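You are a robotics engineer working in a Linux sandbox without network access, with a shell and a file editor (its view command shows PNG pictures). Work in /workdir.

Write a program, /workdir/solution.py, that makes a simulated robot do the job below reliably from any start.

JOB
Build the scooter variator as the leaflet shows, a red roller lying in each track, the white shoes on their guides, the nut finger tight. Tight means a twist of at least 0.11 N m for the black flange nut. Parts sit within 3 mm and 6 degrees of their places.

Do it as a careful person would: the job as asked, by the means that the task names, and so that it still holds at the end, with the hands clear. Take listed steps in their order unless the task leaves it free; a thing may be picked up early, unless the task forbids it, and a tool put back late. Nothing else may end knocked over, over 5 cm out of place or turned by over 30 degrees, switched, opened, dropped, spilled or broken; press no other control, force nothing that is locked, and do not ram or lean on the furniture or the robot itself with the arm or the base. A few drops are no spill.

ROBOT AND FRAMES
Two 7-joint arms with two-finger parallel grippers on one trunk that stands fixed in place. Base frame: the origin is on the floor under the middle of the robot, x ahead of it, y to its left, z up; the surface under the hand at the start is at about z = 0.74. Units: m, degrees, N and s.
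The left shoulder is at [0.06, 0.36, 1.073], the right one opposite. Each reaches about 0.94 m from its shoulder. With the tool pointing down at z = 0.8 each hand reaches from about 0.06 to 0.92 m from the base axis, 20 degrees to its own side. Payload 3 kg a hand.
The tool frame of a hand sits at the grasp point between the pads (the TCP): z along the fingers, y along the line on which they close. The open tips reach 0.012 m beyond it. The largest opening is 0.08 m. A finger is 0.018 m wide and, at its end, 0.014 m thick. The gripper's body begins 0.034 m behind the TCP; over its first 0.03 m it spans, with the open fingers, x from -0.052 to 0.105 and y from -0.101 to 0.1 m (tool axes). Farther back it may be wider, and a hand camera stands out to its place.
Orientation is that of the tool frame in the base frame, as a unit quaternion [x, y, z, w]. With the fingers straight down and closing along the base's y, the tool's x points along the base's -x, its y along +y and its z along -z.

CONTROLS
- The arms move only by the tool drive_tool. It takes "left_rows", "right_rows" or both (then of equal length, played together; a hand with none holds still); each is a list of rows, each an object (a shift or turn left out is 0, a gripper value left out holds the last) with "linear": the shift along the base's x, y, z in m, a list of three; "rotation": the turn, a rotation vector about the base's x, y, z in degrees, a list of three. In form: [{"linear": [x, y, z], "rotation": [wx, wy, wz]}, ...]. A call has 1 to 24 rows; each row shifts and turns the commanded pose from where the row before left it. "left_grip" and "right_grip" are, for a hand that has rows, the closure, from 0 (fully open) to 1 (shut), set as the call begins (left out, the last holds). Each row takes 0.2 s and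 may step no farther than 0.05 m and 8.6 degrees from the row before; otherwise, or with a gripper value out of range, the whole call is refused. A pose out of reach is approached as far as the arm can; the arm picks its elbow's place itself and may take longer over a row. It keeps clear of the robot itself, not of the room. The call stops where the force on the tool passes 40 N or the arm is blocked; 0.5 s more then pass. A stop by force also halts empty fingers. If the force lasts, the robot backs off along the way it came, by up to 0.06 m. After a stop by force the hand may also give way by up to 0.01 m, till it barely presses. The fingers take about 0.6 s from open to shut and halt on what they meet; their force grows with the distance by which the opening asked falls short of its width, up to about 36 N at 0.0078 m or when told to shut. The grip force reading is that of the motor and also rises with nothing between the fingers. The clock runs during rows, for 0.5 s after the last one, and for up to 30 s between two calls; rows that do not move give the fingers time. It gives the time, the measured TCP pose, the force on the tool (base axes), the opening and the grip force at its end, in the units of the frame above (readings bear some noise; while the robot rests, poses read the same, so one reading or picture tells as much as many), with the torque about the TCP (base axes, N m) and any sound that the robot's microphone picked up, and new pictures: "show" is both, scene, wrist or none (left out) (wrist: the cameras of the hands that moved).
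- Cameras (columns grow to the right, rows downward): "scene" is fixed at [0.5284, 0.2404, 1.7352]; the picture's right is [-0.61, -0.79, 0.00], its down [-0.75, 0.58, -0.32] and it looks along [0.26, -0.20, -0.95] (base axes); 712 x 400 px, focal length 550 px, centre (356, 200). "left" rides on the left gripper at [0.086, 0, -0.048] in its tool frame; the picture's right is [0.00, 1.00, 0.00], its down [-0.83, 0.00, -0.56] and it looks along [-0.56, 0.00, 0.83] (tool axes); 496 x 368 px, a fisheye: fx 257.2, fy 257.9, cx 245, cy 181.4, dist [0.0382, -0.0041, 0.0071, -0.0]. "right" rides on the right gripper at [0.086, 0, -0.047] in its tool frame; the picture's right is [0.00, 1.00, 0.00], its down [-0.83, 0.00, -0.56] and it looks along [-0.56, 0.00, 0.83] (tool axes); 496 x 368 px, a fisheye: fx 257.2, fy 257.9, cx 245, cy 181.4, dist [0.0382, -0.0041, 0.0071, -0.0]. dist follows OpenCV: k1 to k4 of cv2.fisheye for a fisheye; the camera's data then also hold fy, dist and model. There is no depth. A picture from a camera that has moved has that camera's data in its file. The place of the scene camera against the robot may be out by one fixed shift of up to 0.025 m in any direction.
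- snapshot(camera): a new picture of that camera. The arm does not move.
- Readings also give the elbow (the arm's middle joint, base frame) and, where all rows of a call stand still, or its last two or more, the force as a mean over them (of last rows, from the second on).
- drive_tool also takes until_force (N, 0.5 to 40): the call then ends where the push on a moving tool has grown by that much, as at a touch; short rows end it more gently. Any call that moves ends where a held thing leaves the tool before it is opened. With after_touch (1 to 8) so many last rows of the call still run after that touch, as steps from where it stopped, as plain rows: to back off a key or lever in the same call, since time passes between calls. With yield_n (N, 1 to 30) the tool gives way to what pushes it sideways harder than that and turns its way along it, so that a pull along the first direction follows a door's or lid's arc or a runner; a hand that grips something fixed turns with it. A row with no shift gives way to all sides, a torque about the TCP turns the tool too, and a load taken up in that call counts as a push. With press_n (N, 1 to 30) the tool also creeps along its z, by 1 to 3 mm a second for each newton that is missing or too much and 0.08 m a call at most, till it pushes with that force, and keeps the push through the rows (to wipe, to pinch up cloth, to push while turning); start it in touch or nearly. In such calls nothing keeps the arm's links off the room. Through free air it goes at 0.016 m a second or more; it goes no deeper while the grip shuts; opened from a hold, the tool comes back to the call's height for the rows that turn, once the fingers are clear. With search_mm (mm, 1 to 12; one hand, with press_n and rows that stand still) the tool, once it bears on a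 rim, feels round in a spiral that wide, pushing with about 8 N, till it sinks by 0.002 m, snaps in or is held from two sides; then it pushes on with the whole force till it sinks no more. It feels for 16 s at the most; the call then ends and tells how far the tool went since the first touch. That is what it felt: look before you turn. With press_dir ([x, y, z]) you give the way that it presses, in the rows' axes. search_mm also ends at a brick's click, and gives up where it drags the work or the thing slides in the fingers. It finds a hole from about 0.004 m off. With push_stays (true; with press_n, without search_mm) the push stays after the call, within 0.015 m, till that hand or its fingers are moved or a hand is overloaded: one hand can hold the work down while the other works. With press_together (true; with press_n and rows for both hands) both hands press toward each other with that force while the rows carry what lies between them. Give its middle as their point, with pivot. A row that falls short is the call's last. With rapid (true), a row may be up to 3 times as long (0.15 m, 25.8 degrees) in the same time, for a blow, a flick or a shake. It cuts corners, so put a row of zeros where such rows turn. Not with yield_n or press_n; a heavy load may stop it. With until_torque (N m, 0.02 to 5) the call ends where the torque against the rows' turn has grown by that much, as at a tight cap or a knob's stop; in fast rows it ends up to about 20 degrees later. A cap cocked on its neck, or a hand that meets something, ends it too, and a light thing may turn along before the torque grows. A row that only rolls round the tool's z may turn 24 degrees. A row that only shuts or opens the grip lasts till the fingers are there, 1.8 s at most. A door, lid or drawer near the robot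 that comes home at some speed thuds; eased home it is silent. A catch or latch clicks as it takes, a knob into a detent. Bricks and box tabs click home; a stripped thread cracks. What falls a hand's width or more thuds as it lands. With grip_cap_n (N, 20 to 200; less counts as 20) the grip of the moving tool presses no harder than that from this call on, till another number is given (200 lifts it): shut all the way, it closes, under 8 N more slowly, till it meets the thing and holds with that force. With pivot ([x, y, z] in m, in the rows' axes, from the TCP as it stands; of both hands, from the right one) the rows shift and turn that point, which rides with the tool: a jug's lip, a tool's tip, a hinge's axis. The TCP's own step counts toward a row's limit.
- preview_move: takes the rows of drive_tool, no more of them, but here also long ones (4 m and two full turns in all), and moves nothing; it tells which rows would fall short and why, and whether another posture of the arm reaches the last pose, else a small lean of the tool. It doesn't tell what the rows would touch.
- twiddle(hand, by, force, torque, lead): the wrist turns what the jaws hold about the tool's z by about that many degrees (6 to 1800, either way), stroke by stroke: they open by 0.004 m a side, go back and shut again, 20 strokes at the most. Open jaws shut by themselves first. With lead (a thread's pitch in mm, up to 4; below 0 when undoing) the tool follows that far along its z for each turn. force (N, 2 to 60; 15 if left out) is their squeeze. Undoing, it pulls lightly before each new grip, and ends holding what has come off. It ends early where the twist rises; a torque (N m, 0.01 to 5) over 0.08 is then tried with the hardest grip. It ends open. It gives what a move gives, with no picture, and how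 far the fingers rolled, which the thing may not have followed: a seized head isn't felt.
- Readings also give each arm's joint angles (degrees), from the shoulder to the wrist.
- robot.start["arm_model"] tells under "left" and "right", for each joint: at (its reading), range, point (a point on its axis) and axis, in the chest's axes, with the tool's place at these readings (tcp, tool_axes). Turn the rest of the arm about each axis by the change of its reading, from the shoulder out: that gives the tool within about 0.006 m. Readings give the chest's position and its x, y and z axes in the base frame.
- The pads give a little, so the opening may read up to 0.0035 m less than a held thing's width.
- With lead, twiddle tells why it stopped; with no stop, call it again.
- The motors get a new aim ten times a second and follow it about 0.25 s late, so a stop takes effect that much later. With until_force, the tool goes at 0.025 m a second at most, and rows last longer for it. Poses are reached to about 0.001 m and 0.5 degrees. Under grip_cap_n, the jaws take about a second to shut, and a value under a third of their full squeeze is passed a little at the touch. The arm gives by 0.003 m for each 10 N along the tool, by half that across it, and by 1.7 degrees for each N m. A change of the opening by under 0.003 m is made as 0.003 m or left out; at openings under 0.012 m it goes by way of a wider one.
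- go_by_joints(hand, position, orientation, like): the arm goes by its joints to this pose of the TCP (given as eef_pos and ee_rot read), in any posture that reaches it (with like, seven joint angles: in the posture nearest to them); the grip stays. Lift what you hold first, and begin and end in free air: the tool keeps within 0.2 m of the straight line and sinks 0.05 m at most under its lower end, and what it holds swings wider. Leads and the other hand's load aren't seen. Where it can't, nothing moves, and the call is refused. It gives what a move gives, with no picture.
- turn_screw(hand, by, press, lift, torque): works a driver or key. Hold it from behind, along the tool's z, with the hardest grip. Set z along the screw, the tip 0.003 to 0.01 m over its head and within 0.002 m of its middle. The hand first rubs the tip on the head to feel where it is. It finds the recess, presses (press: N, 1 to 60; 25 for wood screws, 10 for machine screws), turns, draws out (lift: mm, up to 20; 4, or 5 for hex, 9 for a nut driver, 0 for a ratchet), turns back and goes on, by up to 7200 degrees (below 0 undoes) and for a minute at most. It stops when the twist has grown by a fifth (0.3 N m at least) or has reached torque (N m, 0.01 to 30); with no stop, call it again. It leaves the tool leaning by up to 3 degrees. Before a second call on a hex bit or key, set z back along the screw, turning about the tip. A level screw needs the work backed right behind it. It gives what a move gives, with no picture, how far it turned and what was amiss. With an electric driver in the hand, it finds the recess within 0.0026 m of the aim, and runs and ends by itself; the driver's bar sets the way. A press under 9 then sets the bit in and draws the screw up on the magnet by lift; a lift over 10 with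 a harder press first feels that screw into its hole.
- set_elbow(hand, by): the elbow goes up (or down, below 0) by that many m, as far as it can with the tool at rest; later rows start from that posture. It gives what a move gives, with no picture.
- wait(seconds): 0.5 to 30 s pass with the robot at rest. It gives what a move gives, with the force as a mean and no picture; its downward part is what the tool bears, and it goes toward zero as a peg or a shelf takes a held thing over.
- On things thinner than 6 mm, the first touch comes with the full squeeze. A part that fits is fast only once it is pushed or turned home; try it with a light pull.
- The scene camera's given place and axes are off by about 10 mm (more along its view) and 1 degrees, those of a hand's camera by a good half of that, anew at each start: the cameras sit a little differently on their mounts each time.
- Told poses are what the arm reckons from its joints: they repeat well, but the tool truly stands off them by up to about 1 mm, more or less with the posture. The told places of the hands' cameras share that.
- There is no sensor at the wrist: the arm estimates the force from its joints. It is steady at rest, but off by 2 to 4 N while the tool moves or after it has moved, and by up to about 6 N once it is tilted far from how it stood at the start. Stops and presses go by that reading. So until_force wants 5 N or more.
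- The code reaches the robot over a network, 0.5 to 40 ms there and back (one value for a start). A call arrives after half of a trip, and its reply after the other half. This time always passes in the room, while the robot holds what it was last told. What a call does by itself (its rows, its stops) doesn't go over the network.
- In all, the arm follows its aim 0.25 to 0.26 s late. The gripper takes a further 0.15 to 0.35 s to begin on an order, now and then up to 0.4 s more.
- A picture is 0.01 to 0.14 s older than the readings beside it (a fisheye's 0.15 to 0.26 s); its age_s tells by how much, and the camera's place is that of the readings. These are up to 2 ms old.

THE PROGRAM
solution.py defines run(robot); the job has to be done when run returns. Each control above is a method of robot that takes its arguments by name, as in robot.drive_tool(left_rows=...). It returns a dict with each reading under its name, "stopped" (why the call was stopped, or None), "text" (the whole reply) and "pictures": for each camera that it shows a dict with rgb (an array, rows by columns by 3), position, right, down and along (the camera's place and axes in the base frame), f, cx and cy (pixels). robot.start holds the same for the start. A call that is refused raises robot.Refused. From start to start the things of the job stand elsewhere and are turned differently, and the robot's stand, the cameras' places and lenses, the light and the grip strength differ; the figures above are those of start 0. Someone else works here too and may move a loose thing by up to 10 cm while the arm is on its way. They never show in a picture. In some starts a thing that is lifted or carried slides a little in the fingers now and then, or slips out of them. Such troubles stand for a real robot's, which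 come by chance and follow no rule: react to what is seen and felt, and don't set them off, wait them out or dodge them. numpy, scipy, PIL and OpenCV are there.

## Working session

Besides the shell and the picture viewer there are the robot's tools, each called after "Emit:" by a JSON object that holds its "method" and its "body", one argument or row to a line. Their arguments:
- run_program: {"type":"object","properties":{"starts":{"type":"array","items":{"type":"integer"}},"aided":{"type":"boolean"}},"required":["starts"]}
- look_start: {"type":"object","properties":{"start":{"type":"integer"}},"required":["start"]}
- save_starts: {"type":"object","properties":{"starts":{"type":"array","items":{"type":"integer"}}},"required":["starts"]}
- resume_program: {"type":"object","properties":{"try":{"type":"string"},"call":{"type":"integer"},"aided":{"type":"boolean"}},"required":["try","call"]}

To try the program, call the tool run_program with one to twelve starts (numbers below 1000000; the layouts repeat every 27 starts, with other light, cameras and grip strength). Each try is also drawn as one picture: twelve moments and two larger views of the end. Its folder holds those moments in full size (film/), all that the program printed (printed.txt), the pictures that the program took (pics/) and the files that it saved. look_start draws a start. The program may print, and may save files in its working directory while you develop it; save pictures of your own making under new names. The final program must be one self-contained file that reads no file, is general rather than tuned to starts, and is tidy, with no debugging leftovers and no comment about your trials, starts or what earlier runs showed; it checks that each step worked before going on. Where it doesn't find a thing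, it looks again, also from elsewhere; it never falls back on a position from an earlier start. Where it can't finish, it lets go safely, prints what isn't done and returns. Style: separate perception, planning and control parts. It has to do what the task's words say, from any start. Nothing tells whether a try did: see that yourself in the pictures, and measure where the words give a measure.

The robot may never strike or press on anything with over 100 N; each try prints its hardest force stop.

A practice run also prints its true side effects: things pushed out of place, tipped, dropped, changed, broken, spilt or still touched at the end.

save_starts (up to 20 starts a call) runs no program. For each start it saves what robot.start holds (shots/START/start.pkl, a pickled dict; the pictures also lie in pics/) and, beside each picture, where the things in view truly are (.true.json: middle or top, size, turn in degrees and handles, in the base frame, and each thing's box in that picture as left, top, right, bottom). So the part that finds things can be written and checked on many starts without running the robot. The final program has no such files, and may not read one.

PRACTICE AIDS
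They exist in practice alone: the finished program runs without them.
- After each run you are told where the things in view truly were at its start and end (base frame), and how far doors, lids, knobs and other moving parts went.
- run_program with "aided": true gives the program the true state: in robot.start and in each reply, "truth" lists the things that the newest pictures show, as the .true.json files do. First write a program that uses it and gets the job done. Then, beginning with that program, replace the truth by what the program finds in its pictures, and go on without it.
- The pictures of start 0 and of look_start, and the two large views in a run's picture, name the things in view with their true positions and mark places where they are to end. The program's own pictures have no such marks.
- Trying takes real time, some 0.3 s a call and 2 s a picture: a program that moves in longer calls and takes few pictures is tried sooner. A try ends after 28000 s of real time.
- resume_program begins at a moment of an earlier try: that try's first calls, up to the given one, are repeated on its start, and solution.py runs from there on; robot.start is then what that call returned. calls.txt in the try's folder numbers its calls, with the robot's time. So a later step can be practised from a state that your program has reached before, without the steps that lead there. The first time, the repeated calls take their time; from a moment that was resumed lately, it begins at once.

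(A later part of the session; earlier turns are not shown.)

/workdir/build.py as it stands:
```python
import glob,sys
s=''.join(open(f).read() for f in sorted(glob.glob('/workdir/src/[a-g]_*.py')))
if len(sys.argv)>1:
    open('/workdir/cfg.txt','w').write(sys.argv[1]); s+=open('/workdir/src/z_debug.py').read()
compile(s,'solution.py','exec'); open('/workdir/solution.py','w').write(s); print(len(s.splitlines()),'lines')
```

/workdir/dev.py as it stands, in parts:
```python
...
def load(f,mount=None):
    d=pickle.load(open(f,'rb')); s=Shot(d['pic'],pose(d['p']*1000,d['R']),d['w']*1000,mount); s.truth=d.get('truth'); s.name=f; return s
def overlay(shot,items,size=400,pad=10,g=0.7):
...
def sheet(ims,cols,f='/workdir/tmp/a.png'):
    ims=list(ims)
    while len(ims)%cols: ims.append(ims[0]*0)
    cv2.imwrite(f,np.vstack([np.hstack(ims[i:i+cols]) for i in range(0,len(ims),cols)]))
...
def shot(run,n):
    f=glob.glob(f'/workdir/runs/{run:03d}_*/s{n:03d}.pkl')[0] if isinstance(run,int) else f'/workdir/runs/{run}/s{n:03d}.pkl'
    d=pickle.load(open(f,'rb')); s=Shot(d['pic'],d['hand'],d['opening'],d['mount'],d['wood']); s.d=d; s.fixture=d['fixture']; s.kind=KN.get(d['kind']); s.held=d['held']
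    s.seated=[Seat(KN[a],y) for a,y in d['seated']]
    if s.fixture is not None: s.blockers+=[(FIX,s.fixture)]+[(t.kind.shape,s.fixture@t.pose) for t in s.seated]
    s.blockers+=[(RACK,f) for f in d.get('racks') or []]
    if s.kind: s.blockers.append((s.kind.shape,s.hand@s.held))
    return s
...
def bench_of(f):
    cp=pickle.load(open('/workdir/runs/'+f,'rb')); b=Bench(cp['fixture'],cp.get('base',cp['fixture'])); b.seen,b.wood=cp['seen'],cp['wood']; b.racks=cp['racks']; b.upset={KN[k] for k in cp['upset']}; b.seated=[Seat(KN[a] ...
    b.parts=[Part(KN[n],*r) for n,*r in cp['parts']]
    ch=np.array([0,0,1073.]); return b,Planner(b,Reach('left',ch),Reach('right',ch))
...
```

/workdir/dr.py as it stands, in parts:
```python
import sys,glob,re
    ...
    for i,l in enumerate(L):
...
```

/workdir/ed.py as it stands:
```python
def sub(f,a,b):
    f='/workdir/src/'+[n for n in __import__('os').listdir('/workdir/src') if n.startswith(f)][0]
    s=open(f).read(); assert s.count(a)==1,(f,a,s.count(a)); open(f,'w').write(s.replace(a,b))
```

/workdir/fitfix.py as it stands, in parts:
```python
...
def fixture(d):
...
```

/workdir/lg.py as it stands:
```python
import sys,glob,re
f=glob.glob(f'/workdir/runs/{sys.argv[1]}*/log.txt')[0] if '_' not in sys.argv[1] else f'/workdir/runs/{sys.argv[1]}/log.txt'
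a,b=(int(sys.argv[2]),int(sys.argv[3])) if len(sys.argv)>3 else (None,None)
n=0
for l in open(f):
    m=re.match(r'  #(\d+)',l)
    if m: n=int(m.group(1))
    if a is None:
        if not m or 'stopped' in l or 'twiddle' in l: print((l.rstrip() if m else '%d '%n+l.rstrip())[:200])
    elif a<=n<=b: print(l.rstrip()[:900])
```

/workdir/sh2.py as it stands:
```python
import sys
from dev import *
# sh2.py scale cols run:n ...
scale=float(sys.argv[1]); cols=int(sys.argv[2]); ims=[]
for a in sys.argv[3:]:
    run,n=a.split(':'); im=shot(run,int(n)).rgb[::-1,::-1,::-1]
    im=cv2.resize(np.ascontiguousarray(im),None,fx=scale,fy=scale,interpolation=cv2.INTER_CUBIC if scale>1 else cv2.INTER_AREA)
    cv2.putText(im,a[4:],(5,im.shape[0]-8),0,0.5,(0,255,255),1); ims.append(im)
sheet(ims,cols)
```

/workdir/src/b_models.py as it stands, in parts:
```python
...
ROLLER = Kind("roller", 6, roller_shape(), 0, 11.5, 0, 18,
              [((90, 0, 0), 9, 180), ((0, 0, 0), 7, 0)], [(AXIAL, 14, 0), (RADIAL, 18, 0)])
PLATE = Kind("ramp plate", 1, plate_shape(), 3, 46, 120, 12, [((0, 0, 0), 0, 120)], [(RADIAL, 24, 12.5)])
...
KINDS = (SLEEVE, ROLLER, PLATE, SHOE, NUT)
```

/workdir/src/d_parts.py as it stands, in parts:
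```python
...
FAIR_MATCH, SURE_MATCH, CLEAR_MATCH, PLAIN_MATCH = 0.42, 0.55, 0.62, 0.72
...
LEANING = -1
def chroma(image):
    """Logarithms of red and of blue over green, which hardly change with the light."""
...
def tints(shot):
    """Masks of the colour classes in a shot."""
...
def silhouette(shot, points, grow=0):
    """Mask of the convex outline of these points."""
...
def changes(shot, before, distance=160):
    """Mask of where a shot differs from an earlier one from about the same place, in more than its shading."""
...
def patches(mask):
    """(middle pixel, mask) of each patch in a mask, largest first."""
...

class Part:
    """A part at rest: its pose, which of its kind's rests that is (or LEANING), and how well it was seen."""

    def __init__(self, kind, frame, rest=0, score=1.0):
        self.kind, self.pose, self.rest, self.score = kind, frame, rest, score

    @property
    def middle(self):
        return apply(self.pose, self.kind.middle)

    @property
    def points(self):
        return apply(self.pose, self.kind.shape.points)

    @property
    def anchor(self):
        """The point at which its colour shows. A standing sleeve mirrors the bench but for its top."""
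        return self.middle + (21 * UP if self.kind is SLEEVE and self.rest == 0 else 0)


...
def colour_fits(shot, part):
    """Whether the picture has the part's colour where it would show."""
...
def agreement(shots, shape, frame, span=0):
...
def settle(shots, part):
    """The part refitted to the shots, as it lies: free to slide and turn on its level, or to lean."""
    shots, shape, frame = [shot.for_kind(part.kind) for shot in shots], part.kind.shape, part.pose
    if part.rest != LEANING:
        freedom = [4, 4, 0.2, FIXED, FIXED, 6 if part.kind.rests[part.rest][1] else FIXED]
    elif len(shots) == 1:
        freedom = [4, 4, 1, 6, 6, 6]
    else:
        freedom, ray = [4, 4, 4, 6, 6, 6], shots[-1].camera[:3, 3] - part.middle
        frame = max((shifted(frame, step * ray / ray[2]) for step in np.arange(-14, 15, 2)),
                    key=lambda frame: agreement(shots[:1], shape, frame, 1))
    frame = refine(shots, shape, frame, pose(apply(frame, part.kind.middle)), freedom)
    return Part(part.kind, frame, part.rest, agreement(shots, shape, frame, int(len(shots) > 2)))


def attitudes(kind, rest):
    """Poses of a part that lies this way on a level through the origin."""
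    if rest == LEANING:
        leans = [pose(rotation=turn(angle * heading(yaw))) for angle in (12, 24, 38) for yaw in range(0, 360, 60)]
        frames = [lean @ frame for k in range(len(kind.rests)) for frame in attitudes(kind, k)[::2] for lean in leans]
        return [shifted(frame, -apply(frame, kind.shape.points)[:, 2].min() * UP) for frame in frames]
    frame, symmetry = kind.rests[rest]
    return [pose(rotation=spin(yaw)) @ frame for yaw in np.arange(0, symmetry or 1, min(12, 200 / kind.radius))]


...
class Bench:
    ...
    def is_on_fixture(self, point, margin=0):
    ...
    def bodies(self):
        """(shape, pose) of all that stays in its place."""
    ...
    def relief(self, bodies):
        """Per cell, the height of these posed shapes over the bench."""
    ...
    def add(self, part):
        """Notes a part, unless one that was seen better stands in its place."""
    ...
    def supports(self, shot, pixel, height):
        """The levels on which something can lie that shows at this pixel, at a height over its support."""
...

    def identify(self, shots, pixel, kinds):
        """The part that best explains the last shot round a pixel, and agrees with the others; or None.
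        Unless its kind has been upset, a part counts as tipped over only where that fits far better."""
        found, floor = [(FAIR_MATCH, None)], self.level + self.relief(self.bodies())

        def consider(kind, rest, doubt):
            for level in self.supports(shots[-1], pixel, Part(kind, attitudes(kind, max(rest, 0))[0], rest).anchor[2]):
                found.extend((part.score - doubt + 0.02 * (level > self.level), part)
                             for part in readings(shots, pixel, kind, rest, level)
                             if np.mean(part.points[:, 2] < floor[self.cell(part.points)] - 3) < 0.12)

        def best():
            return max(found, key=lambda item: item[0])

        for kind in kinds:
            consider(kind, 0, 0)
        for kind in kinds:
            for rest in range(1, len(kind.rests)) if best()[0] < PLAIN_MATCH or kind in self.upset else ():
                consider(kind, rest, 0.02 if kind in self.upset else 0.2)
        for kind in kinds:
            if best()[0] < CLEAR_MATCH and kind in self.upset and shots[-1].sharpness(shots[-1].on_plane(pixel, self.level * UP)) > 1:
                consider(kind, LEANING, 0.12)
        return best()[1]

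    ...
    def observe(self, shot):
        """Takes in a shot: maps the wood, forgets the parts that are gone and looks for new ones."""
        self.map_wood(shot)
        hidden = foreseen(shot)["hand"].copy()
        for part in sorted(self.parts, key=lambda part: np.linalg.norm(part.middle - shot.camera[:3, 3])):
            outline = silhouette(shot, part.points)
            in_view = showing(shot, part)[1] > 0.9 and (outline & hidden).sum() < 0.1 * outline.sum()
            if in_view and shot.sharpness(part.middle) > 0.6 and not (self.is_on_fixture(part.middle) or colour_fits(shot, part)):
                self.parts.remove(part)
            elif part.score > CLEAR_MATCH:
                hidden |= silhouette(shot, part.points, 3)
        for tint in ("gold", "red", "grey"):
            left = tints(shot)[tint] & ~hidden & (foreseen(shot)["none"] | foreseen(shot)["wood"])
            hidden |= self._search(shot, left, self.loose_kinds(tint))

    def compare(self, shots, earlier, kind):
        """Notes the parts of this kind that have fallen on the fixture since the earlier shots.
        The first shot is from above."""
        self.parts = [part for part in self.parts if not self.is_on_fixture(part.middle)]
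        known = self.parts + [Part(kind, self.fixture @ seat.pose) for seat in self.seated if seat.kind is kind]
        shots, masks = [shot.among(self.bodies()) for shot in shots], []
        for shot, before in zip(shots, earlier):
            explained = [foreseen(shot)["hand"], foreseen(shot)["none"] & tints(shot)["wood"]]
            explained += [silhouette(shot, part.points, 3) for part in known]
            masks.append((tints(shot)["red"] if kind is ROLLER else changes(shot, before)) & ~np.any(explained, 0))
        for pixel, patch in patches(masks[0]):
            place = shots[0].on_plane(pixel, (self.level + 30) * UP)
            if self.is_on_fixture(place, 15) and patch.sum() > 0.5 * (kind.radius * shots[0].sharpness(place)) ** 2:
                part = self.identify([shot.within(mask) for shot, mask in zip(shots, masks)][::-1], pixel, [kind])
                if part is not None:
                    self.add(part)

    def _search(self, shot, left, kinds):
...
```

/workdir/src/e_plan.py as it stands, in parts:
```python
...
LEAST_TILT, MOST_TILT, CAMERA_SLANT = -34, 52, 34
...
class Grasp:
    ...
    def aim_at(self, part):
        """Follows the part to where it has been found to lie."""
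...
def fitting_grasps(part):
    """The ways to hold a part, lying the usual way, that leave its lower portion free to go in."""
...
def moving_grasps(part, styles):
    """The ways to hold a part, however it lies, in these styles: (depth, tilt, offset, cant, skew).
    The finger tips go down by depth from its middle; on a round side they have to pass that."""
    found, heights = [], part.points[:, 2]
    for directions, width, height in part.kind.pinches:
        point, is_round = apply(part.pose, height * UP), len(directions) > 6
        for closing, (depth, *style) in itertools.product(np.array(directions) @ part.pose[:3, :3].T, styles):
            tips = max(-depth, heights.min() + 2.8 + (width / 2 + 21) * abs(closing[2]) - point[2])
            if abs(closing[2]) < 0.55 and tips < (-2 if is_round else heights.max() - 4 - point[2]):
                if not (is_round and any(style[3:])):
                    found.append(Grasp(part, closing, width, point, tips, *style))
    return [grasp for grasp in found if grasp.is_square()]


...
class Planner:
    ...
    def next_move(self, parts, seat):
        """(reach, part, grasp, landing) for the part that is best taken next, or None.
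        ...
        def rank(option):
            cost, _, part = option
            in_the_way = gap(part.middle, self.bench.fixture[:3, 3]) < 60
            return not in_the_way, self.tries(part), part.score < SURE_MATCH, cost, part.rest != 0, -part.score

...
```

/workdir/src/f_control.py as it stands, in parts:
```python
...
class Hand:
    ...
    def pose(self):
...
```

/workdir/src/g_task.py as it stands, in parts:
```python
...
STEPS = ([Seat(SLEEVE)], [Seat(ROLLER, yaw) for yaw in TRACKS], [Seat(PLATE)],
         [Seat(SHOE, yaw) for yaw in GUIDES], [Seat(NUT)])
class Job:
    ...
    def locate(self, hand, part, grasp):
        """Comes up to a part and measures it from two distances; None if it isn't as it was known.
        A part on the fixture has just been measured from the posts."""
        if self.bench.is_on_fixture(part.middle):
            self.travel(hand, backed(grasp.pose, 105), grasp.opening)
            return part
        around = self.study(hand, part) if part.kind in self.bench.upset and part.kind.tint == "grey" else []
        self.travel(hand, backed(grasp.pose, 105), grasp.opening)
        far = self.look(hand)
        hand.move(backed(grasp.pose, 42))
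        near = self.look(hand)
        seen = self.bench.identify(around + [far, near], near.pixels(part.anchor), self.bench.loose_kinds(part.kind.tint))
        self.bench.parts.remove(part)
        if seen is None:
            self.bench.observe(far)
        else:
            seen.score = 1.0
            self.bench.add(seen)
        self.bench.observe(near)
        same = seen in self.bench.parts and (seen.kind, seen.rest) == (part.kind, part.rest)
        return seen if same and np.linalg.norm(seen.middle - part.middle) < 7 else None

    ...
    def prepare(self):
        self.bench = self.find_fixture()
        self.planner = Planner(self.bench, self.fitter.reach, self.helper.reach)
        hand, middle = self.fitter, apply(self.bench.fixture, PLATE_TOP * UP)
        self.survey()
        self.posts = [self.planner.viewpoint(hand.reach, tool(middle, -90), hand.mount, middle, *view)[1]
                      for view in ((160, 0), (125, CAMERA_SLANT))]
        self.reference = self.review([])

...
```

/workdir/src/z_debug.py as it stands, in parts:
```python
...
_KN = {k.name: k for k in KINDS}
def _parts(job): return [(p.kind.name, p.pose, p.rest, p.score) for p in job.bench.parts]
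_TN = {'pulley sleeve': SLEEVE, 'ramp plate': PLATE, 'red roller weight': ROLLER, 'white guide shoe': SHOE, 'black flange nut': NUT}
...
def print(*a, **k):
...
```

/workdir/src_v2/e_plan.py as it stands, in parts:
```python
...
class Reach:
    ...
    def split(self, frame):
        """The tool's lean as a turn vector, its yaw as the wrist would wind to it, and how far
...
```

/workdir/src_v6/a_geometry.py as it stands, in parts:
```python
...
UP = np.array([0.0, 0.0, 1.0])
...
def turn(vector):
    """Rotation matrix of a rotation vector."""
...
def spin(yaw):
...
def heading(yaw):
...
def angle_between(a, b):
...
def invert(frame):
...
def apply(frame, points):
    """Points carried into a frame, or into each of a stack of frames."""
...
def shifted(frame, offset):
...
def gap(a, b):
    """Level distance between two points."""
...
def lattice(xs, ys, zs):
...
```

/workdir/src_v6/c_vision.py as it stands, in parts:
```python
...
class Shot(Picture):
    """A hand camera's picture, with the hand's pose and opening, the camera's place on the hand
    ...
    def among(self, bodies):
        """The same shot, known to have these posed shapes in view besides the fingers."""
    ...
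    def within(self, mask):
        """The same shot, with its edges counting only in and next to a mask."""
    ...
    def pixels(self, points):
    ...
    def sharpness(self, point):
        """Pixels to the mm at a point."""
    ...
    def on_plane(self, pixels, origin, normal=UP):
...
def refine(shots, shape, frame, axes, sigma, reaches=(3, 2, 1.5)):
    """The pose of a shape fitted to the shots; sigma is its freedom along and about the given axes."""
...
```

Emit:
{"method": "run_program", "body": {
  "starts": [34,35,36,37],
  "aided": true
}}

```text
start 34: the program ran to its end; ended at 1331 s after 574 calls; force stops 0; side effects: none; picture: runs/033_start34/film.png
truly, at the start (base frame, m): pulley sleeve middle [0.606, 0.015, 0.761], turned -70.0 degrees; ramp plate middle [0.836, -0.17, 0.747], turned -71.0 degrees; red roller weight middle [0.757, 0.38, 0.757], turned -90.0 degrees; red roller weight middle [0.75, 0.33, 0.757], turned -90.0 degrees; red roller weight middle [0.755, 0.28, 0.757], turned -90.0 degrees; red roller weight middle [0.855, 0.38, 0.757], turned -90.0 degrees; red roller weight middle [0.855, 0.33, 0.757], turned -90.0 degrees; red roller weight middle [0.855, 0.28, 0.757], turned -90.0 degrees; white guide shoe middle [0.679, -0.2, 0.749], turned -19.0 degrees; white guide shoe middle [0.68, -0.135, 0.749], turned 13.0 degrees; white guide shoe middle [0.863, -0.302, 0.749], turned 31.0 degrees; black flange nut middle [0.8, -0.29, 0.746], turned -96.0 degrees
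truly, at the end (base frame, m): ramp plate middle [0.785, 0.06, 0.801], turned 29.0 degrees; red roller weight middle [0.786, 0.086, 0.778], turned -90.0 degrees; white guide shoe middle [0.825, 0.06, 0.799], turned 0.0 degrees; white guide shoe middle [0.765, 0.025, 0.799], turned -121.0 degrees; white guide shoe middle [0.766, 0.094, 0.799], turned 120.0 degrees; black flange nut middle [0.785, 0.06, 0.815], turned 57.0 degrees; black damper rubber middle [0.685, -0.492, 0.754], turned -90.0 degrees; black damper rubber middle [0.685, -0.577, 0.754], turned -90.0 degrees; black damper rubber middle [0.81, -0.492, 0.754], turned -90.0 degrees; black damper rubber middle [0.81, -0.577, 0.754], turned -90.0 degrees
#52 Setback: the sleeve slipped out of the fingers.
#269 Setback: the ramp plate slipped out of the fingers.
#318 Setback: the shoe slipped out of the fingers.
#455 Setback: the nut slipped out of the fingers.
#492 Setback: the nut slipped out of the fingers.
#573 The variator is built and its nut is tight.

start 35: the program ran to its end; ended at 982 s after 436 calls; force stops 0; side effects: none; picture: runs/033_start35/film.png
truly, at the start (base frame, m): pulley sleeve middle [0.762, -0.104, 0.761], turned -114.0 degrees; ramp plate middle [0.854, -0.09, 0.747], turned -72.0 degrees; red roller weight middle [0.755, 0.38, 0.757], turned -90.0 degrees; red roller weight middle [0.757, 0.33, 0.757], turned -90.0 degrees; red roller weight middle [0.755, 0.28, 0.757], turned -90.0 degrees; red roller weight middle [0.855, 0.38, 0.757], turned -90.0 degrees; red roller weight middle [0.855, 0.33, 0.757], turned -90.0 degrees; red roller weight middle [0.855, 0.28, 0.757], turned -90.0 degrees; white guide shoe middle [0.755, -0.145, 0.749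], turned 3.0 degrees; white guide shoe middle [0.677, -0.125, 0.749], turned -27.0 degrees; white guide shoe middle [0.684, -0.183, 0.749], turned 22.0 degrees; black flange nut middle [0.873, -0.266, 0.746], turned -65.0 degrees
truly, at the end (base frame, m): pulley sleeve middle [0.785, 0.06, 0.773], turned 22.0 degrees; ramp plate middle [0.761, -0.014, 0.781], turned -38.0 degrees; red roller weight middle [0.763, 0.073, 0.778], turned -30.0 degrees; red roller weight middle [0.808, 0.073, 0.778], turned 30.0 degrees; red roller weight middle [0.786, 0.086, 0.778], turned -90.0 degrees; red roller weight middle [0.784, 0.034, 0.778], turned -90.0 degrees; red roller weight middle [0.762, 0.047, 0.778], turned 30.0 degrees; red roller weight middle [0.808, 0.047, 0.778], turned -30.0 degrees; white guide shoe middle [0.755, -0.145, 0.749], turned 3.0 degrees; white guide shoe middle [0.677, -0.125, 0.749], turned -27.0 degrees; white guide shoe middle [0.684, -0.183, 0.749], turned 22.0 degrees; black flange nut middle [0.873, -0.266, 0.746], turned -65.0 degrees; black damper rubber middle [0.685, -0.492, 0.754], turned -90.0 degrees; black damper rubber middle [0.685, -0.577, 0.754], turned -90.0 degrees; black damper rubber middle [0.81, -0.492, 0.754], turned -90.0 degrees; black damper rubber middle [0.81, -0.577, 0.754], turned -90.0 degrees
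#52 Setback: the sleeve slipped out of the fingers.
#270 Setback: the ramp plate slipped out of the fingers.
#291 Setback: the ramp plate slipped out of the fingers.
#362 Setback: no ramp plate is to be seen within reach.
#435 Setback: no ramp plate is to be seen within reach.
#435 Giving up, as the ramp plate step keeps going wrong. Not done: ramp plate (1 of 1 not in place), shoe (3 of 3 not in place), nut (1 of 1 not in place), tightening the nut.

start 36: the program ran to its end; ended at 932 s after 429 calls; force stops 0; side effects: none; picture: runs/033_start36/film.png
truly, at the start (base frame, m): pulley sleeve middle [0.662, -0.08, 0.761], turned -66.0 degrees; ramp plate middle [0.838, -0.074, 0.747], turned -93.0 degrees; red roller weight middle [0.755, 0.38, 0.757], turned -90.0 degrees; red roller weight middle [0.749, 0.306, 0.757], turned -90.0 degrees; red roller weight middle [0.755, 0.28, 0.757], turned -90.0 degrees; red roller weight middle [0.853, 0.358, 0.757], turned -90.0 degrees; red roller weight middle [0.855, 0.33, 0.757], turned -90.0 degrees; red roller weight middle [0.855, 0.28, 0.757], turned -90.0 degrees; white guide shoe middle [0.891, -0.186, 0.749], turned -5.0 degrees; white guide shoe middle [0.649, -0.201, 0.749], turned 13.0 degrees; white guide shoe middle [0.77, -0.168, 0.749], turned -23.0 degrees; black flange nut middle [0.812, -0.278, 0.746], turned -117.0 degrees
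truly, at the end (base frame, m): ramp plate middle [0.785, 0.06, 0.801], turned 30.0 degrees; red roller weight middle [0.763, 0.074, 0.778], turned -30.0 degrees; red roller weight middle [0.786, 0.086, 0.778], turned -90.0 degrees; white guide shoe middle [0.891, -0.186, 0.749], turned -5.0 degrees; white guide shoe middle [0.649, -0.201, 0.749], turned 13.0 degrees; white guide shoe middle [0.77, -0.168, 0.749], turned -23.0 degrees; black flange nut middle [0.812, -0.278, 0.746], turned -117.0 degrees; black damper rubber middle [0.685, -0.492, 0.754], turned -90.0 degrees; black damper rubber middle [0.685, -0.577, 0.754], turned -90.0 degrees; black damper rubber middle [0.81, -0.492, 0.754], turned -90.0 degrees; black damper rubber middle [0.81, -0.577, 0.754], turned -90.0 degrees
#52 Setback: the sleeve slipped out of the fingers.
#244 Setback: the ramp plate slipped out of the fingers.
#279 Setback: the ramp plate slipped out of the fingers.
#353 Setback: no ramp plate is to be seen within reach.
#428 Setback: no ramp plate is to be seen within reach.
#428 Giving up, as the ramp plate step keeps going wrong. Not done: ramp plate (1 of 1 not in place), shoe (3 of 3 not in place), nut (1 of 1 not in place), tightening the nut.

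start 37: the program ran to its end; ended at 1034 s after 455 calls; force stops 0; side effects: none; picture: runs/033_start37/film.png
truly, at the start (base frame, m): pulley sleeve middle [0.673, 0.036, 0.761], turned -57.0 degrees; ramp plate middle [0.898, -0.089, 0.747], turned -125.0 degrees; red roller weight middle [0.755, 0.38, 0.757], turned -90.0 degrees; red roller weight middle [0.765, 0.354, 0.757], turned -88.0 degrees; red roller weight middle [0.755, 0.28, 0.757], turned -90.0 degrees; red roller weight middle [0.858, 0.38, 0.757], turned -90.0 degrees; red roller weight middle [0.855, 0.33, 0.757], turned -90.0 degrees; red roller weight middle [0.855, 0.28, 0.757], turned -90.0 degrees; white guide shoe middle [0.657, -0.073, 0.749], turned -7.0 degrees; white guide shoe middle [0.662, -0.209, 0.749], turned 31.0 degrees; white guide shoe middle [0.673, -0.15, 0.749], turned -29.0 degrees; black flange nut middle [0.716, -0.18, 0.746], turned -107.0 degrees
truly, at the end (base frame, m): ramp plate middle [0.785, 0.06, 0.801], turned 29.0 degrees; red roller weight middle [0.762, 0.048, 0.778], turned 30.0 degrees; white guide shoe middle [0.825, 0.06, 0.799], turned 0.0 degrees; white guide shoe middle [0.765, 0.026, 0.799], turned -120.0 degrees; white guide shoe middle [0.765, 0.095, 0.799], turned 120.0 degrees; black flange nut middle [0.785, 0.06, 0.815], turned 64.0 degrees; black damper rubber middle [0.685, -0.492, 0.754], turned -90.0 degrees; black damper rubber middle [0.685, -0.577, 0.754], turned -90.0 degrees; black damper rubber middle [0.81, -0.492, 0.754], turned -90.0 degrees; black damper rubber middle [0.81, -0.577, 0.754], turned -90.0 degrees
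#52 Setback: the sleeve slipped out of the fingers.
#256 Setback: the ramp plate slipped out of the fingers.
#277 Setback: the ramp plate slipped out of the fingers.
#454 The variator is built and its nut is tight.
```

```bash
cd /workdir; python dr.py 033; python lg.py 033_start35 | awk '$1>=285 && $1<=303' | cut -c1-150;  python lg.py 033_start36 | awk '$1>=270 && $1<=292' | cut -c1-150; ls runs/033_start35/s29* runs/033_start35/s30* runs/033_start36/s2[89]* | xargs -n1 basename | tr '\n' ' '
```

```text
033_start34 ['end; real time 727 clock 1331.2']
   sle row 15 of 21 #50  733.2 47.3 860.2  -> sle1(669,21,752)0.75
   ram row 12 of 22 #267  732.7 -82.7 772.0  -> ram(724,-78,743)0.87
   sho REAL #318  752.6 -37.0 807.4  -> sho(863,-302,750)0.66 sho(680,-200,750)0.66 sho4(750,-44,749)0.70
   nut row 11 of 16 #453  689.4 -185.1 761.2  -> nut1(663,-159,747)0.87
   nut row 0 of 4 #491  644.5 -143.3 762.3  -> nut1(661,-156,747)0.85
033_start35 ['end; real time 560 clock 982.3']
   sle row 13 of 17 #50  786.0 27.0 878.8  -> sle1(800,-111,752)0.67
   ram row 13 of 21 #268  712.9 -60.7 782.5  -> ram(697,-53,743)0.86
   ram row 13 of 19 #289  750.0 13.6 851.6  -> 
033_start36 ['end; real time 523 clock 931.9']
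   sle row 12 of 24 #50  678.7 -108.5 786.3  -> sle(681,-105,761)0.92
   ram row 4 of 13 #242  796.6 -77.3 765.2  -> ram(785,-76,743)0.84
   ram row 16 of 19 #277  771.3 42.7 851.7  -> 
033_start37 ['end; real time 569 clock 1033.7']
   sle row 6 of 12 #50  727.4 48.3 844.3  -> sle1(633,34,752)0.64
   ram row 5 of 19 #254  774.2 -79.4 765.0  -> ram(768,-74,743)0.86
   ram row 11 of 18 #275  776.0 -7.2 845.5  -> ram(897,-77,743)0.69
288  gripped 0.5 0.1 0.1 / -0.2 0.0 0.2 0.71 true -0.9 -0.0 5.2 yaw -65
288 *** DROP at row 13 of 19
291 !!! Setback: the ramp plate slipped out of the fingers.
291 === recover ramp plate 0 call 291 clock 590.4
295 inspect 772.1 43.0 851.3 230
295 known:
297  fixture -0.4 0.5 0.2 / -0.1 0.0 -0.1 0.79
299  fixture -0.7 0.2 -0.3 / 0.0 0.0 0.0 0.78
299  evidence ramp plate 0 2 0.30
299  seen nothing
299 compared
299 known:
299 === fit ramp plate 0 call 299 clock 605.9
301 inspect 876.1 61.6 740.1 260
301 known:
303 inspect 646.1 61.6 740.1 260
303 known:
272  seen ramp plate 0 678.3 -94.6 743.1 0.79 true -0.3 -0.4 3.9 yaw -88
276  gripped -0.6 -0.0 0.1 / -0.0 -0.1 -0.2 0.72 true 0.2 -1.2 5.0 yaw -88
276 *** DROP at row 16 of 19
279 !!! Setback: the ramp plate slipped out of the fingers.
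279 === recover ramp plate 0 call 279 clock 528.5
283 inspect 783.9 61.2 860.7 230
283 known:
285  fixture -0.1 0.4 0.2 / -0.0 0.0 -0.2 0.36
287  fixture -0.3 0.1 0.2 / -0.1 0.0 -0.0 0.71
287  evidence ramp plate 0 2 0.15
287  seen nothing
287 compared
287 known:
287 === fit ramp plate 0 call 287 clock 541.6
289 inspect 875.2 60.4 740.5 260
289 known:
291 inspect 645.2 60.4 740.5 260
291 known:
s295.pkl s297.pkl s299.pkl s301.pkl s303.pkl s305.pkl s307.pkl s309.pkl s283.pkl s285.pkl s287.pkl s289.pkl s291.pkl s293.pkl s295.pkl s297.pkl s299.pkl 
```

```bash
cd /workdir; python sh2.py 0.8 3 033_start35:295 033_start35:297 033_start35:299 033_start36:283 033_start36:285 033_start36:287
```

```text
(no output)
```

View /workdir/tmp/a.png

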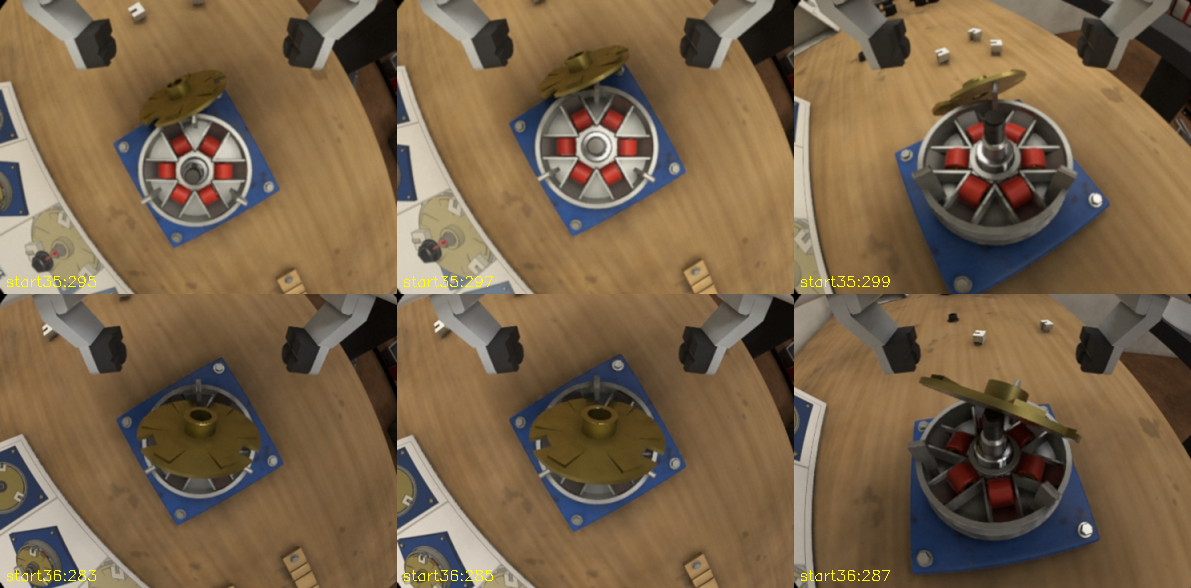

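```bash
cd /workdir; python lg.py 033_start36 | awk '$1>=287' | grep "evidence\|Setb\|stopped" | cut -c1-150; python - <<'EOF'
from ed import sub
sub('d','''    """A part at rest: its pose, which of its kind's rests that is (or LEANING), and how well it was seen."""

    def __init__(self, kind, frame, rest=0, score=1.0):
        self.kind, self.pose, self.rest, self.score = kind, frame, rest, score
''','''    """A part at rest: its pose, which of its kind's rests that is (or LEANING), and how well it was seen.
    A stray is one that has fallen on or against the fixture."""

    def __init__(self, kind, frame, rest=0, score=1.0, stray=False):
        self.kind, self.pose, self.rest, self.score, self.stray = kind, frame, rest, score, stray
''')
sub('d','''    """Poses of a part that lies this way on a level through the origin."""
    if rest == LEANING:
        leans = [pose(rotation=turn(angle * heading(yaw))) for angle in (12, 24, 38) for yaw in range(0, 360, 60)]
        frames = [lean @ frame for k in range(len(kind.rests)) for frame in attitudes(kind, k)[::2] for lean in leans]
        return [shifted(frame, -apply(frame, kind.shape.points)[:, 2].min() * UP) for frame in frames]
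''','''    """Poses of a part that lies this way on a level through the origin, or leans with its middle there."""
    if rest == LEANING:
        angles, step, skip = (range(4, 75, 10), 15, 14) if kind is PLATE else ((12, 24, 38), 60, 2)
        leans = [pose(rotation=turn(angle * heading(yaw))) for angle in angles for yaw in range(0, 360, step)]
        frames = [lean @ frame for k in range(len(kind.rests)) for frame in attitudes(kind, k)[::skip] for lean in leans]
        return [shifted(frame, -apply(frame, kind.middle)) for frame in frames]
''')
sub('d','''    frame = refine(shots, shape, frame, pose(apply(frame, part.kind.middle)), freedom)
    return''','''    frame = refine(shots, shape, frame, pose(apply(frame, part.kind.middle)), freedom)
    if part.kind is PLATE and part.rest == LEANING:
        frame = max((frame @ pose(rotation=spin(yaw)) for yaw in range(0, 120, 3)), key=lambda f: agreement(shots, shape, f))
        frame = refine(shots, shape, frame, pose(apply(frame, part.kind.middle)), freedom, (6, 4, 3, 2, 1.5))
    return''')
sub('d','''    def identify(self, shots, pixel, kinds):
        """The part that best explains the last shot round a pixel, and agrees with the others; or None.
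        Unless its kind has been upset, a part counts as tipped over only where that fits far better."""
        found, floor = [(FAIR_MATCH, None)], self.level + self.relief(self.bodies())

        def consider(kind, rest, doubt):
            for level in self.supports(shots[-1], pixel, Part(kind, attitudes(kind, max(rest, 0))[0], rest).anchor[2]):
                found''','''    def identify(self, shots, pixel, kinds, middles=()):
        """The part that best explains the last shot round a pixel, and agrees with the others; or None.
        Unless its kind has been upset, a part counts as tipped over only where that fits far better.
        middles are the heights at which the middle of a leaning part is to be tried, if known."""
        found, floor = [(FAIR_MATCH, None)], self.level + self.relief(self.bodies())

        def consider(kind, rest, doubt):
            height = Part(kind, attitudes(kind, max(rest, 0))[0], rest).anchor[2]
            levels = self.supports(shots[-1], pixel, height)
            for level in levels if rest != LEANING else middles or [level + min(height, 12) + 3 for level in levels]:
                found''')
sub('d','''in_view and shot.sharpness(part.middle) > 0.6 and not (self.is_on_fixture(part.middle) or colour_fits(shot, part)):''','''in_view and shot.sharpness(part.middle) > 0.6 and not (part.stray or colour_fits(shot, part)):''')
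sub('d','''        """Notes the parts of this kind that have fallen on the fixture since the earlier shots.
        The first shot is from above."""
        self.parts = [part for part in self.parts if not self.is_on_fixture(part.middle)]''','''        """Notes the strays of this kind that have come since the earlier shots.
        The first shot is from above, the second from the side."""
        self.parts = [part for part in self.parts if not part.stray]''')
sub('d','''            masks.append((tints(shot)["red"] if kind is ROLLER else changes(shot, before)) & ~np.any(explained, 0))
        for pixel, patch in patches(masks[0]):
            place = shots[0].on_plane(pixel, (self.level + 30) * UP)
            if self.is_on_fixture(place, 15) and patch.sum() > 0.5 * (kind.radius * shots[0].sharpness(place)) ** 2:
                part = self.identify([shot.within(mask) for shot, mask in zip(shots, masks)][::-1], pixel, [kind])
                if part is not None:
                    self.add(part)
''','''            masks.append((changes(shot, before) if kind.tint == "grey" else tints(shot)[kind.tint]) & ~np.any(explained, 0))
        for pixel, patch in patches(masks[0]):
            place = triangulate(shots, pixel, masks[1], self.level + np.arange(4, 100))
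            if self.is_on_fixture(place, kind.radius) and patch.sum() > 0.3 * (kind.radius * shots[0].sharpness(place)) ** 2:
                masked = [shot.within(mask) for shot, mask in zip(shots, masks)]
                part = self.identify(masked[::-1], pixel, [kind], [place[2] - 4, place[2] + 4])
                if part is not None:
                    part.stray = True
                    self.add(part)
''')
sub('d','''class Part:
''','''def triangulate(shots, pixel, mask, heights):
    """The point at a pixel of the first shot, at the height at which the second shows a patch of a mask there."""
    places = np.array([shots[0].on_plane(pixel, height * UP) for height in heights])
    misses = [np.linalg.norm(shots[1].pixels(places) - middle, axis=1) / patch.sum() ** 0.5 for middle, patch in patches(mask)]
    return places[np.min(misses + [np.full(len(places), 1.0)], 0).argmin()]


class Part:
''')
sub('g','''        A part on the fixture has just been measured from the posts."""
        if self.bench.is_on_fixture(part.middle):''','''        A stray has just been measured from the posts."""
        if part.stray:''')
sub('g','''((160, 0), (125, CAMERA_SLANT))''','''((160, 0), (142, CAMERA_SLANT))''')
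sub('e','''    found, heights = [], part.points[:, 2]
''','''    if part.kind is PLATE and part.rest == LEANING:
        found = fitting_grasps(Part(PLATE, np.eye(4)))
        for grasp in found:
            grasp.aim_at(part)
        return found
    found, heights = [], part.points[:, 2]
''')
sub('e','''            in_the_way = gap(part.middle, self.bench.fixture[:3, 3]) < 60
            return not in_the_way, self''','''            in_the_way = gap(part.middle, self.bench.fixture[:3, 3]) < 60
            return not in_the_way, self''')
sub('z','''(p.kind.name, p.pose, p.rest, p.score) for''','''(p.kind.name, p.pose, p.rest, p.score, p.stray) for''')
EOF
cat > t32.py <<'EOF'
import sys
from dev import *
# t32.py RUN:cp:top:side:kind ...   (cp = checkpoint with refs)
ims=[]
for a in sys.argv[1:]:
    run,cp,n0,n1,k=a.split(':'); kind=[x for x in KINDS if x.name.startswith(k)][0]
    b,P=bench_of(f'{run}/cp{int(cp):03d}.pkl'); c=pickle.load(open(f'runs/{run}/cp{int(cp):03d}.pkl','rb')); b.upset.add(kind)
    refs=[Shot.__new__(Shot) for _ in c['refs']]
    for s,d in zip(refs,c['refs']): s.__dict__.update(d)
    S=[shot(run,int(n)).among(b.bodies()) for n in (n0,n1)]
    for s in S: s.hand=b.fixture@invert(refine([s],b.shape,b.fixture,b.fixture@pose((0,0,50)),[1,1,.7,.15,.15,.3]))@s.hand
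    t0=time.time(); b.compare(S,refs,kind); st=[p for p in b.parts if p.stray]
    print(a,'%.0fs'%(time.time()-t0),[(p.rest,p.middle.round(1),round(p.score,2),round(angle_between(p.pose[:3,2],UP))) for p in st],[t['centre'] for t in S[0].d['truth'] or [] if k[:3] in t['name'] and kind.count==1])
    for s in S: ims.append(overlay(s,[(p.kind.shape,p.pose) for p in st] or [(b.shape,b.fixture)],300,pad=30))
    if st:
        t0=time.time(); m=P.next_move(st,STEPS[KINDS.index(kind)][-1])
        print('   plan %.0fs'%(time.time()-t0),m and (m[0].side,m[2].pose[:3,2].round(2),m[2].tilt,m[2].width,m[3] and (m[3][1].rest,m[3][1].middle.round())))
sheet(ims,4)
EOF
python t32.py 033_start35:291:297:299:ram 033_start36:279:285:287:ram
```

```text
287  evidence ramp plate 0 2 0.15
353 !!! Setback: no ramp plate is to be seen within reach.
363  evidence ramp plate 0 2 0.15
428 !!! Setback: no ramp plate is to be seen within reach.
033_start35:291:297:299:ram 0s [] [[0.761, -0.014, 0.781]]
033_start36:279:285:287:ram 0s [] [[0.777, 0.05, 0.822]]
```

View /workdir/tmp/a.png

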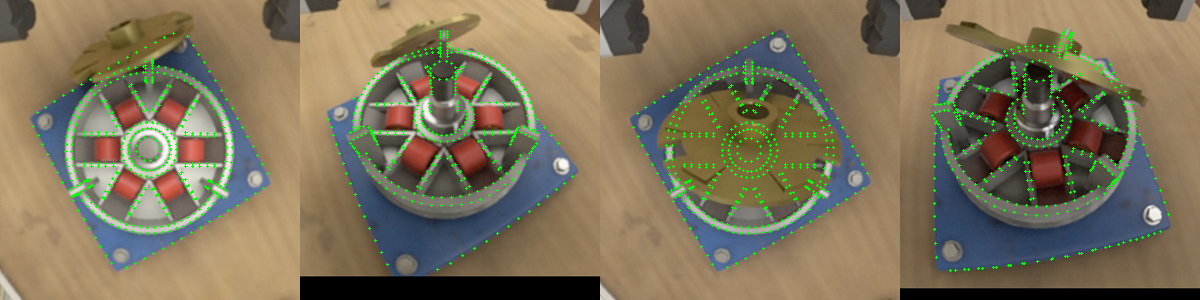

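```bash
cd /workdir; cat > t33.py <<'EOF'
from dev import *
ims=[]
for run,n0,n1 in (('033_start35',297,299),('033_start36',285,287)):
    S=[shot(run,n) for n in (n0,n1)]
    M=[tints(s)['gold'] for s in S]
    for s,m in zip(S,M):
        im=s.rgb[:,:,::-1].copy(); im[m]=(255,0,255); ims.append(cv2.resize(im[::-1,::-1],None,fx=.6,fy=.6))
    for px,patch in list(patches(M[0]))[:2]:
        pl=triangulate(S,px,M[1],740+np.arange(4,100)); print(pl,patch.sum(),0.3*(46*S[0].sharpness(pl))**2)
sheet(ims,4)
EOF
python t33.py
```

```text
[765.82  19.33 812.  ] 378 1788.4994679782842
[760.75  -6.84 794.  ] 107 1298.6592796225375
[1126.65   98.47  744.  ] 1077 255.3950864718466
[1067.3   -26.64  744.  ] 596 313.6103676544247
```

View /workdir/tmp/a.png

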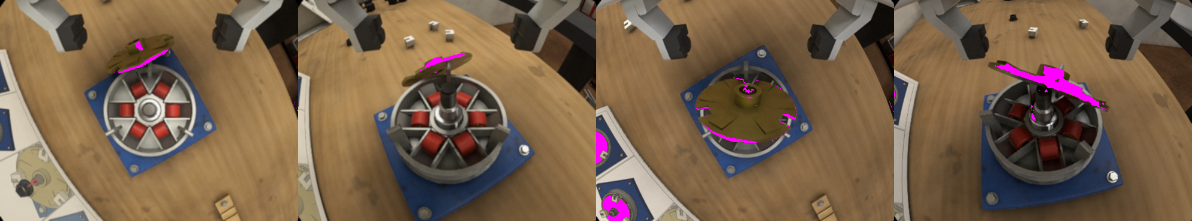

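```bash
cd /workdir; cat > t33.py <<'EOF'
from dev import *
ims=[]
L=[('033_start35',297),('033_start35',299),('033_start36',285),('033_start36',287)]
for run in ('033_start34','033_start35','033_start36','033_start37'):
    fs=sorted(glob.glob(f'runs/{run}/s0[0-4]*.pkl')); L+=[(run,int(fs[k][-7:-4])) for k in (-7,-4)]
for run,n in L:
    s=shot(run,n); red,blue=np.moveaxis(chroma(s.image)-s.wood,-1,0)
    old=tints(s)['gold']; new=(red+0.3*blue<-0.09)&(blue<0.03)
    im=s.rgb[:,:,::-1].copy(); im[new]=(255,255,0); im[old&new]=(255,0,255); im[old&~new]=(0,0,255); ims.append(cv2.resize(im[::-1,::-1],None,fx=.6,fy=.6))
    if n>200:
        m=new&~old&silhouette(s,apply(s.fixture,lattice((-70,70),(-90,70),(0,90)))); print(np.percentile(red[m],(10,50,90)),np.percentile(blue[m],(10,50,90)))
sheet(ims,4)
EOF
python t33.py
```

```text
[-0.06 -0.02  0.02] [-0.48 -0.35 -0.25]
[-0.07 -0.06 -0.03] [-0.26 -0.19 -0.13]
[-0.05 -0.02  0.01] [-0.43 -0.36 -0.31]
[-0.07 -0.05 -0.02] [-0.35 -0.27 -0.16]
```

View /workdir/tmp/a.png

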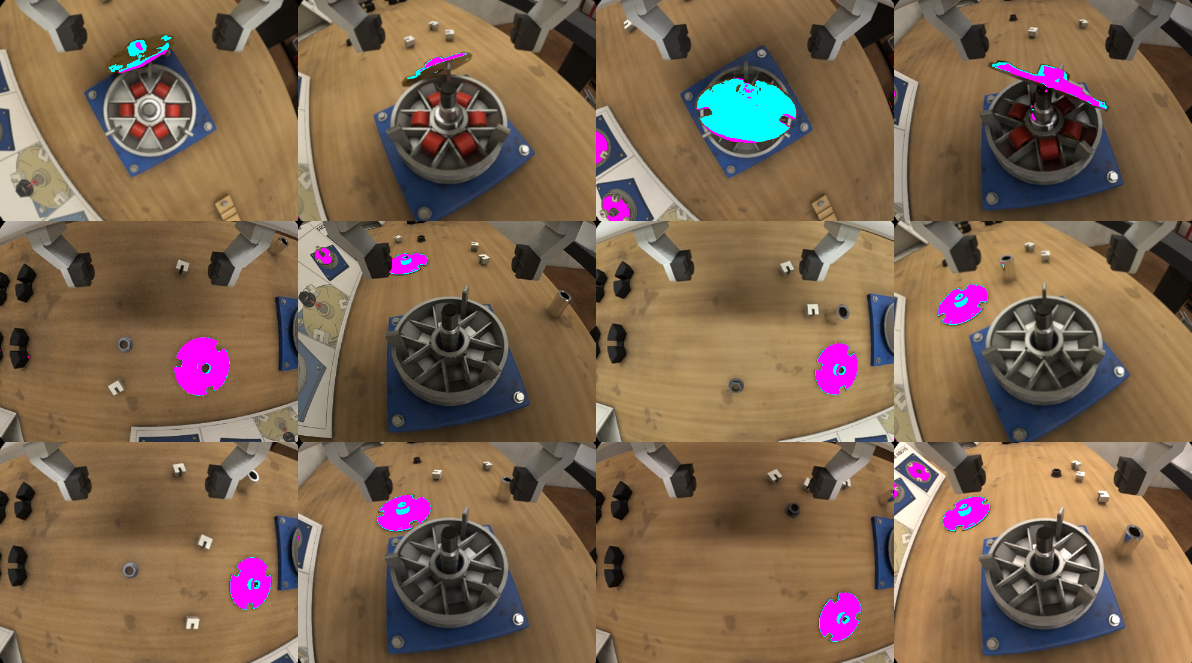

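```bash
cd /workdir; python - <<'EOF'
from ed import sub
sub('d','''    return {"red": red > 0.3, "gold": (red < -0.07) & (blue < 0.03),''','''    return {"red": red > 0.3, "gold": (red + 0.3 * blue < -0.08) & (blue < 0.03) | (blue < -0.22) & (red < 0.15),''')
EOF
python t32.py 033_start35:291:297:299:ram 033_start36:279:285:287:ram
```

```text
033_start35:291:297:299:ram 13s [(-1, array([762.4,  -9.1, 777.5]), np.float64(0.57), 52)] [[0.761, -0.014, 0.781]]
   plan 2s ('right', array([ 0.02,  0.79, -0.61]), 0, 24, (0, array([630., -30., 743.])))
033_start36:279:285:287:ram 7s [(-1, array([779.6,  53.2, 818.8]), np.float64(0.54), 52)] [[0.777, 0.05, 0.822]]
   plan 2s ('right', array([ 0.46,  0.64, -0.62]), 0, 24, (0, array([629.,  80., 743.])))
```

View /workdir/tmp/a.png

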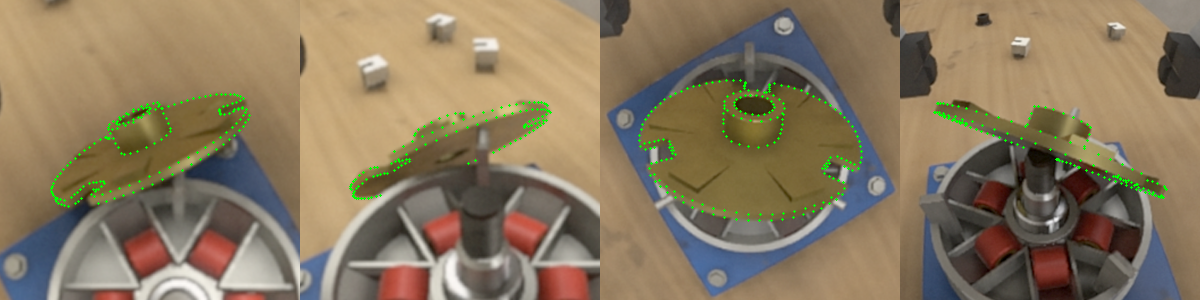

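```bash
cd /workdir; python build.py "{'cp':'runs/033_start35/cp291.pkl','upto':3,'attempts':2}"
```

```text
2269 lines
```

Emit:
{"method": "resume_program", "body": {
  "try": "033_start35",
  "call": 291,
  "aided": true
}}

```text
start 35: the program ran to its end; ended at 712 s after 50 calls; force stops 0; side effects: none; picture: runs/034_start35/film.png
truly, at the start (base frame, m): pulley sleeve middle [0.762, -0.104, 0.761], turned -114.0 degrees; ramp plate middle [0.854, -0.09, 0.747], turned -72.0 degrees; red roller weight middle [0.755, 0.38, 0.757], turned -90.0 degrees; red roller weight middle [0.757, 0.33, 0.757], turned -90.0 degrees; red roller weight middle [0.755, 0.28, 0.757], turned -90.0 degrees; red roller weight middle [0.855, 0.38, 0.757], turned -90.0 degrees; red roller weight middle [0.855, 0.33, 0.757], turned -90.0 degrees; red roller weight middle [0.855, 0.28, 0.757], turned -90.0 degrees; white guide shoe middle [0.755, -0.145, 0.749], turned 3.0 degrees; white guide shoe middle [0.677, -0.125, 0.749], turned -27.0 degrees; white guide shoe middle [0.684, -0.183, 0.749], turned 22.0 degrees; black flange nut middle [0.873, -0.266, 0.746], turned -65.0 degrees
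truly, at the end (base frame, m): ramp plate middle [0.785, 0.06, 0.801], turned -90.0 degrees; red roller weight middle [0.786, 0.086, 0.778], turned -90.0 degrees; white guide shoe middle [0.755, -0.145, 0.749], turned 3.0 degrees; white guide shoe middle [0.677, -0.125, 0.749], turned -27.0 degrees; white guide shoe middle [0.684, -0.183, 0.749], turned 22.0 degrees; black flange nut middle [0.873, -0.266, 0.746], turned -65.0 degrees; black damper rubber middle [0.685, -0.492, 0.754], turned -90.0 degrees; black damper rubber middle [0.685, -0.577, 0.754], turned -90.0 degrees; black damper rubber middle [0.81, -0.492, 0.754], turned -90.0 degrees; black damper rubber middle [0.81, -0.577, 0.754], turned -90.0 degrees
#340 The variator is built and its nut is tight.
```

```bash
cd /workdir; python lg.py 034_start35 | cut -c1-140 | head -40; python build.py "{'cp':'runs/033_start36/cp279.pkl','upto':3,'attempts':2}"
```

```text
0 === recover ramp plate 0 call 293 clock None
297 inspect 772.0 43.2 851.2 230
297 known:
299  fixture -0.3 0.6 0.4 / -0.0 0.0 -0.1 0.78
301  fixture -0.5 0.1 -0.2 / 0.0 0.0 0.0 0.78
301  evidence ramp plate 0 2 0.30
301  seen ramp plate -1 762.5 -9.1 777.5 0.56 true -1.5 -4.9 3.5 yaw -38
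301 compared
301 known: ram-1(762,-9,778)0.56
301 === fit ramp plate 0 call 301 clock 610.5
301 pick right ramp plate -1 762.5 -9.1 777.5 w24 yaw 60 tilt 6 cant 0 skew 0 off 0 stretch 665
308 put right ramp plate 0 630.1 -30.4 743.1
  #310 r 5 til_force=6 | 631.3 -29.4 757.0 F -1.6 1.4 1.6 w23.0 stopped in row 5 (right hand): the force on the tool changed by as much as w
312 pick left ramp plate 0 630.1 -30.4 743.1 w24 yaw 30 tilt 0 cant 0 skew 0 off 0 stretch 612
317  seen ramp plate 0 630.0 -29.5 742.9 0.72 true -1.0 -0.5 4.1 yaw -59
321  gripped 0.4 0.1 0.1 / -0.1 -0.2 0.2 0.70 true -1.5 0.1 4.6 yaw -59
323  in hand -0.0 0.1 0.2 / -0.1 0.1 0.0 0.71 true -1.5 -1.1 5.6 yaw -90
323  fixture 0.1 -0.7 -0.1 / 0.1 -0.0 0.0 0.85
325  in hand -0.1 -0.0 0.1 / -0.0 0.0 -0.0 0.70 true -0.9 0.0 5.3 yaw -90
325  fixture 0.0 -1.1 -0.3 / 0.1 -0.0 0.0 0.85
329  in hand -0.0 -0.0 0.0 / 0.0 -0.0 0.0 0.72 true -1.5 -0.2 5.0 yaw -90
329  fixture -0.2 -0.9 -0.2 / 0.1 -0.1 0.1 0.82
336  fixture -0.0 -0.7 -0.2 / 0.1 -0.0 -0.0 0.79
336  evidence ramp plate 0 1 0.79
338  fixture -0.1 0.5 0.3 / 0.0 -0.0 -0.3 0.74
340  fixture -0.6 0.1 -0.2 / 0.0 0.0 -0.1 0.68
340  evidence ramp plate 0 2 0.80
340 !!! The variator is built and its nut is tight.
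341 end; real time 76 clock 712.3
2269 lines
```

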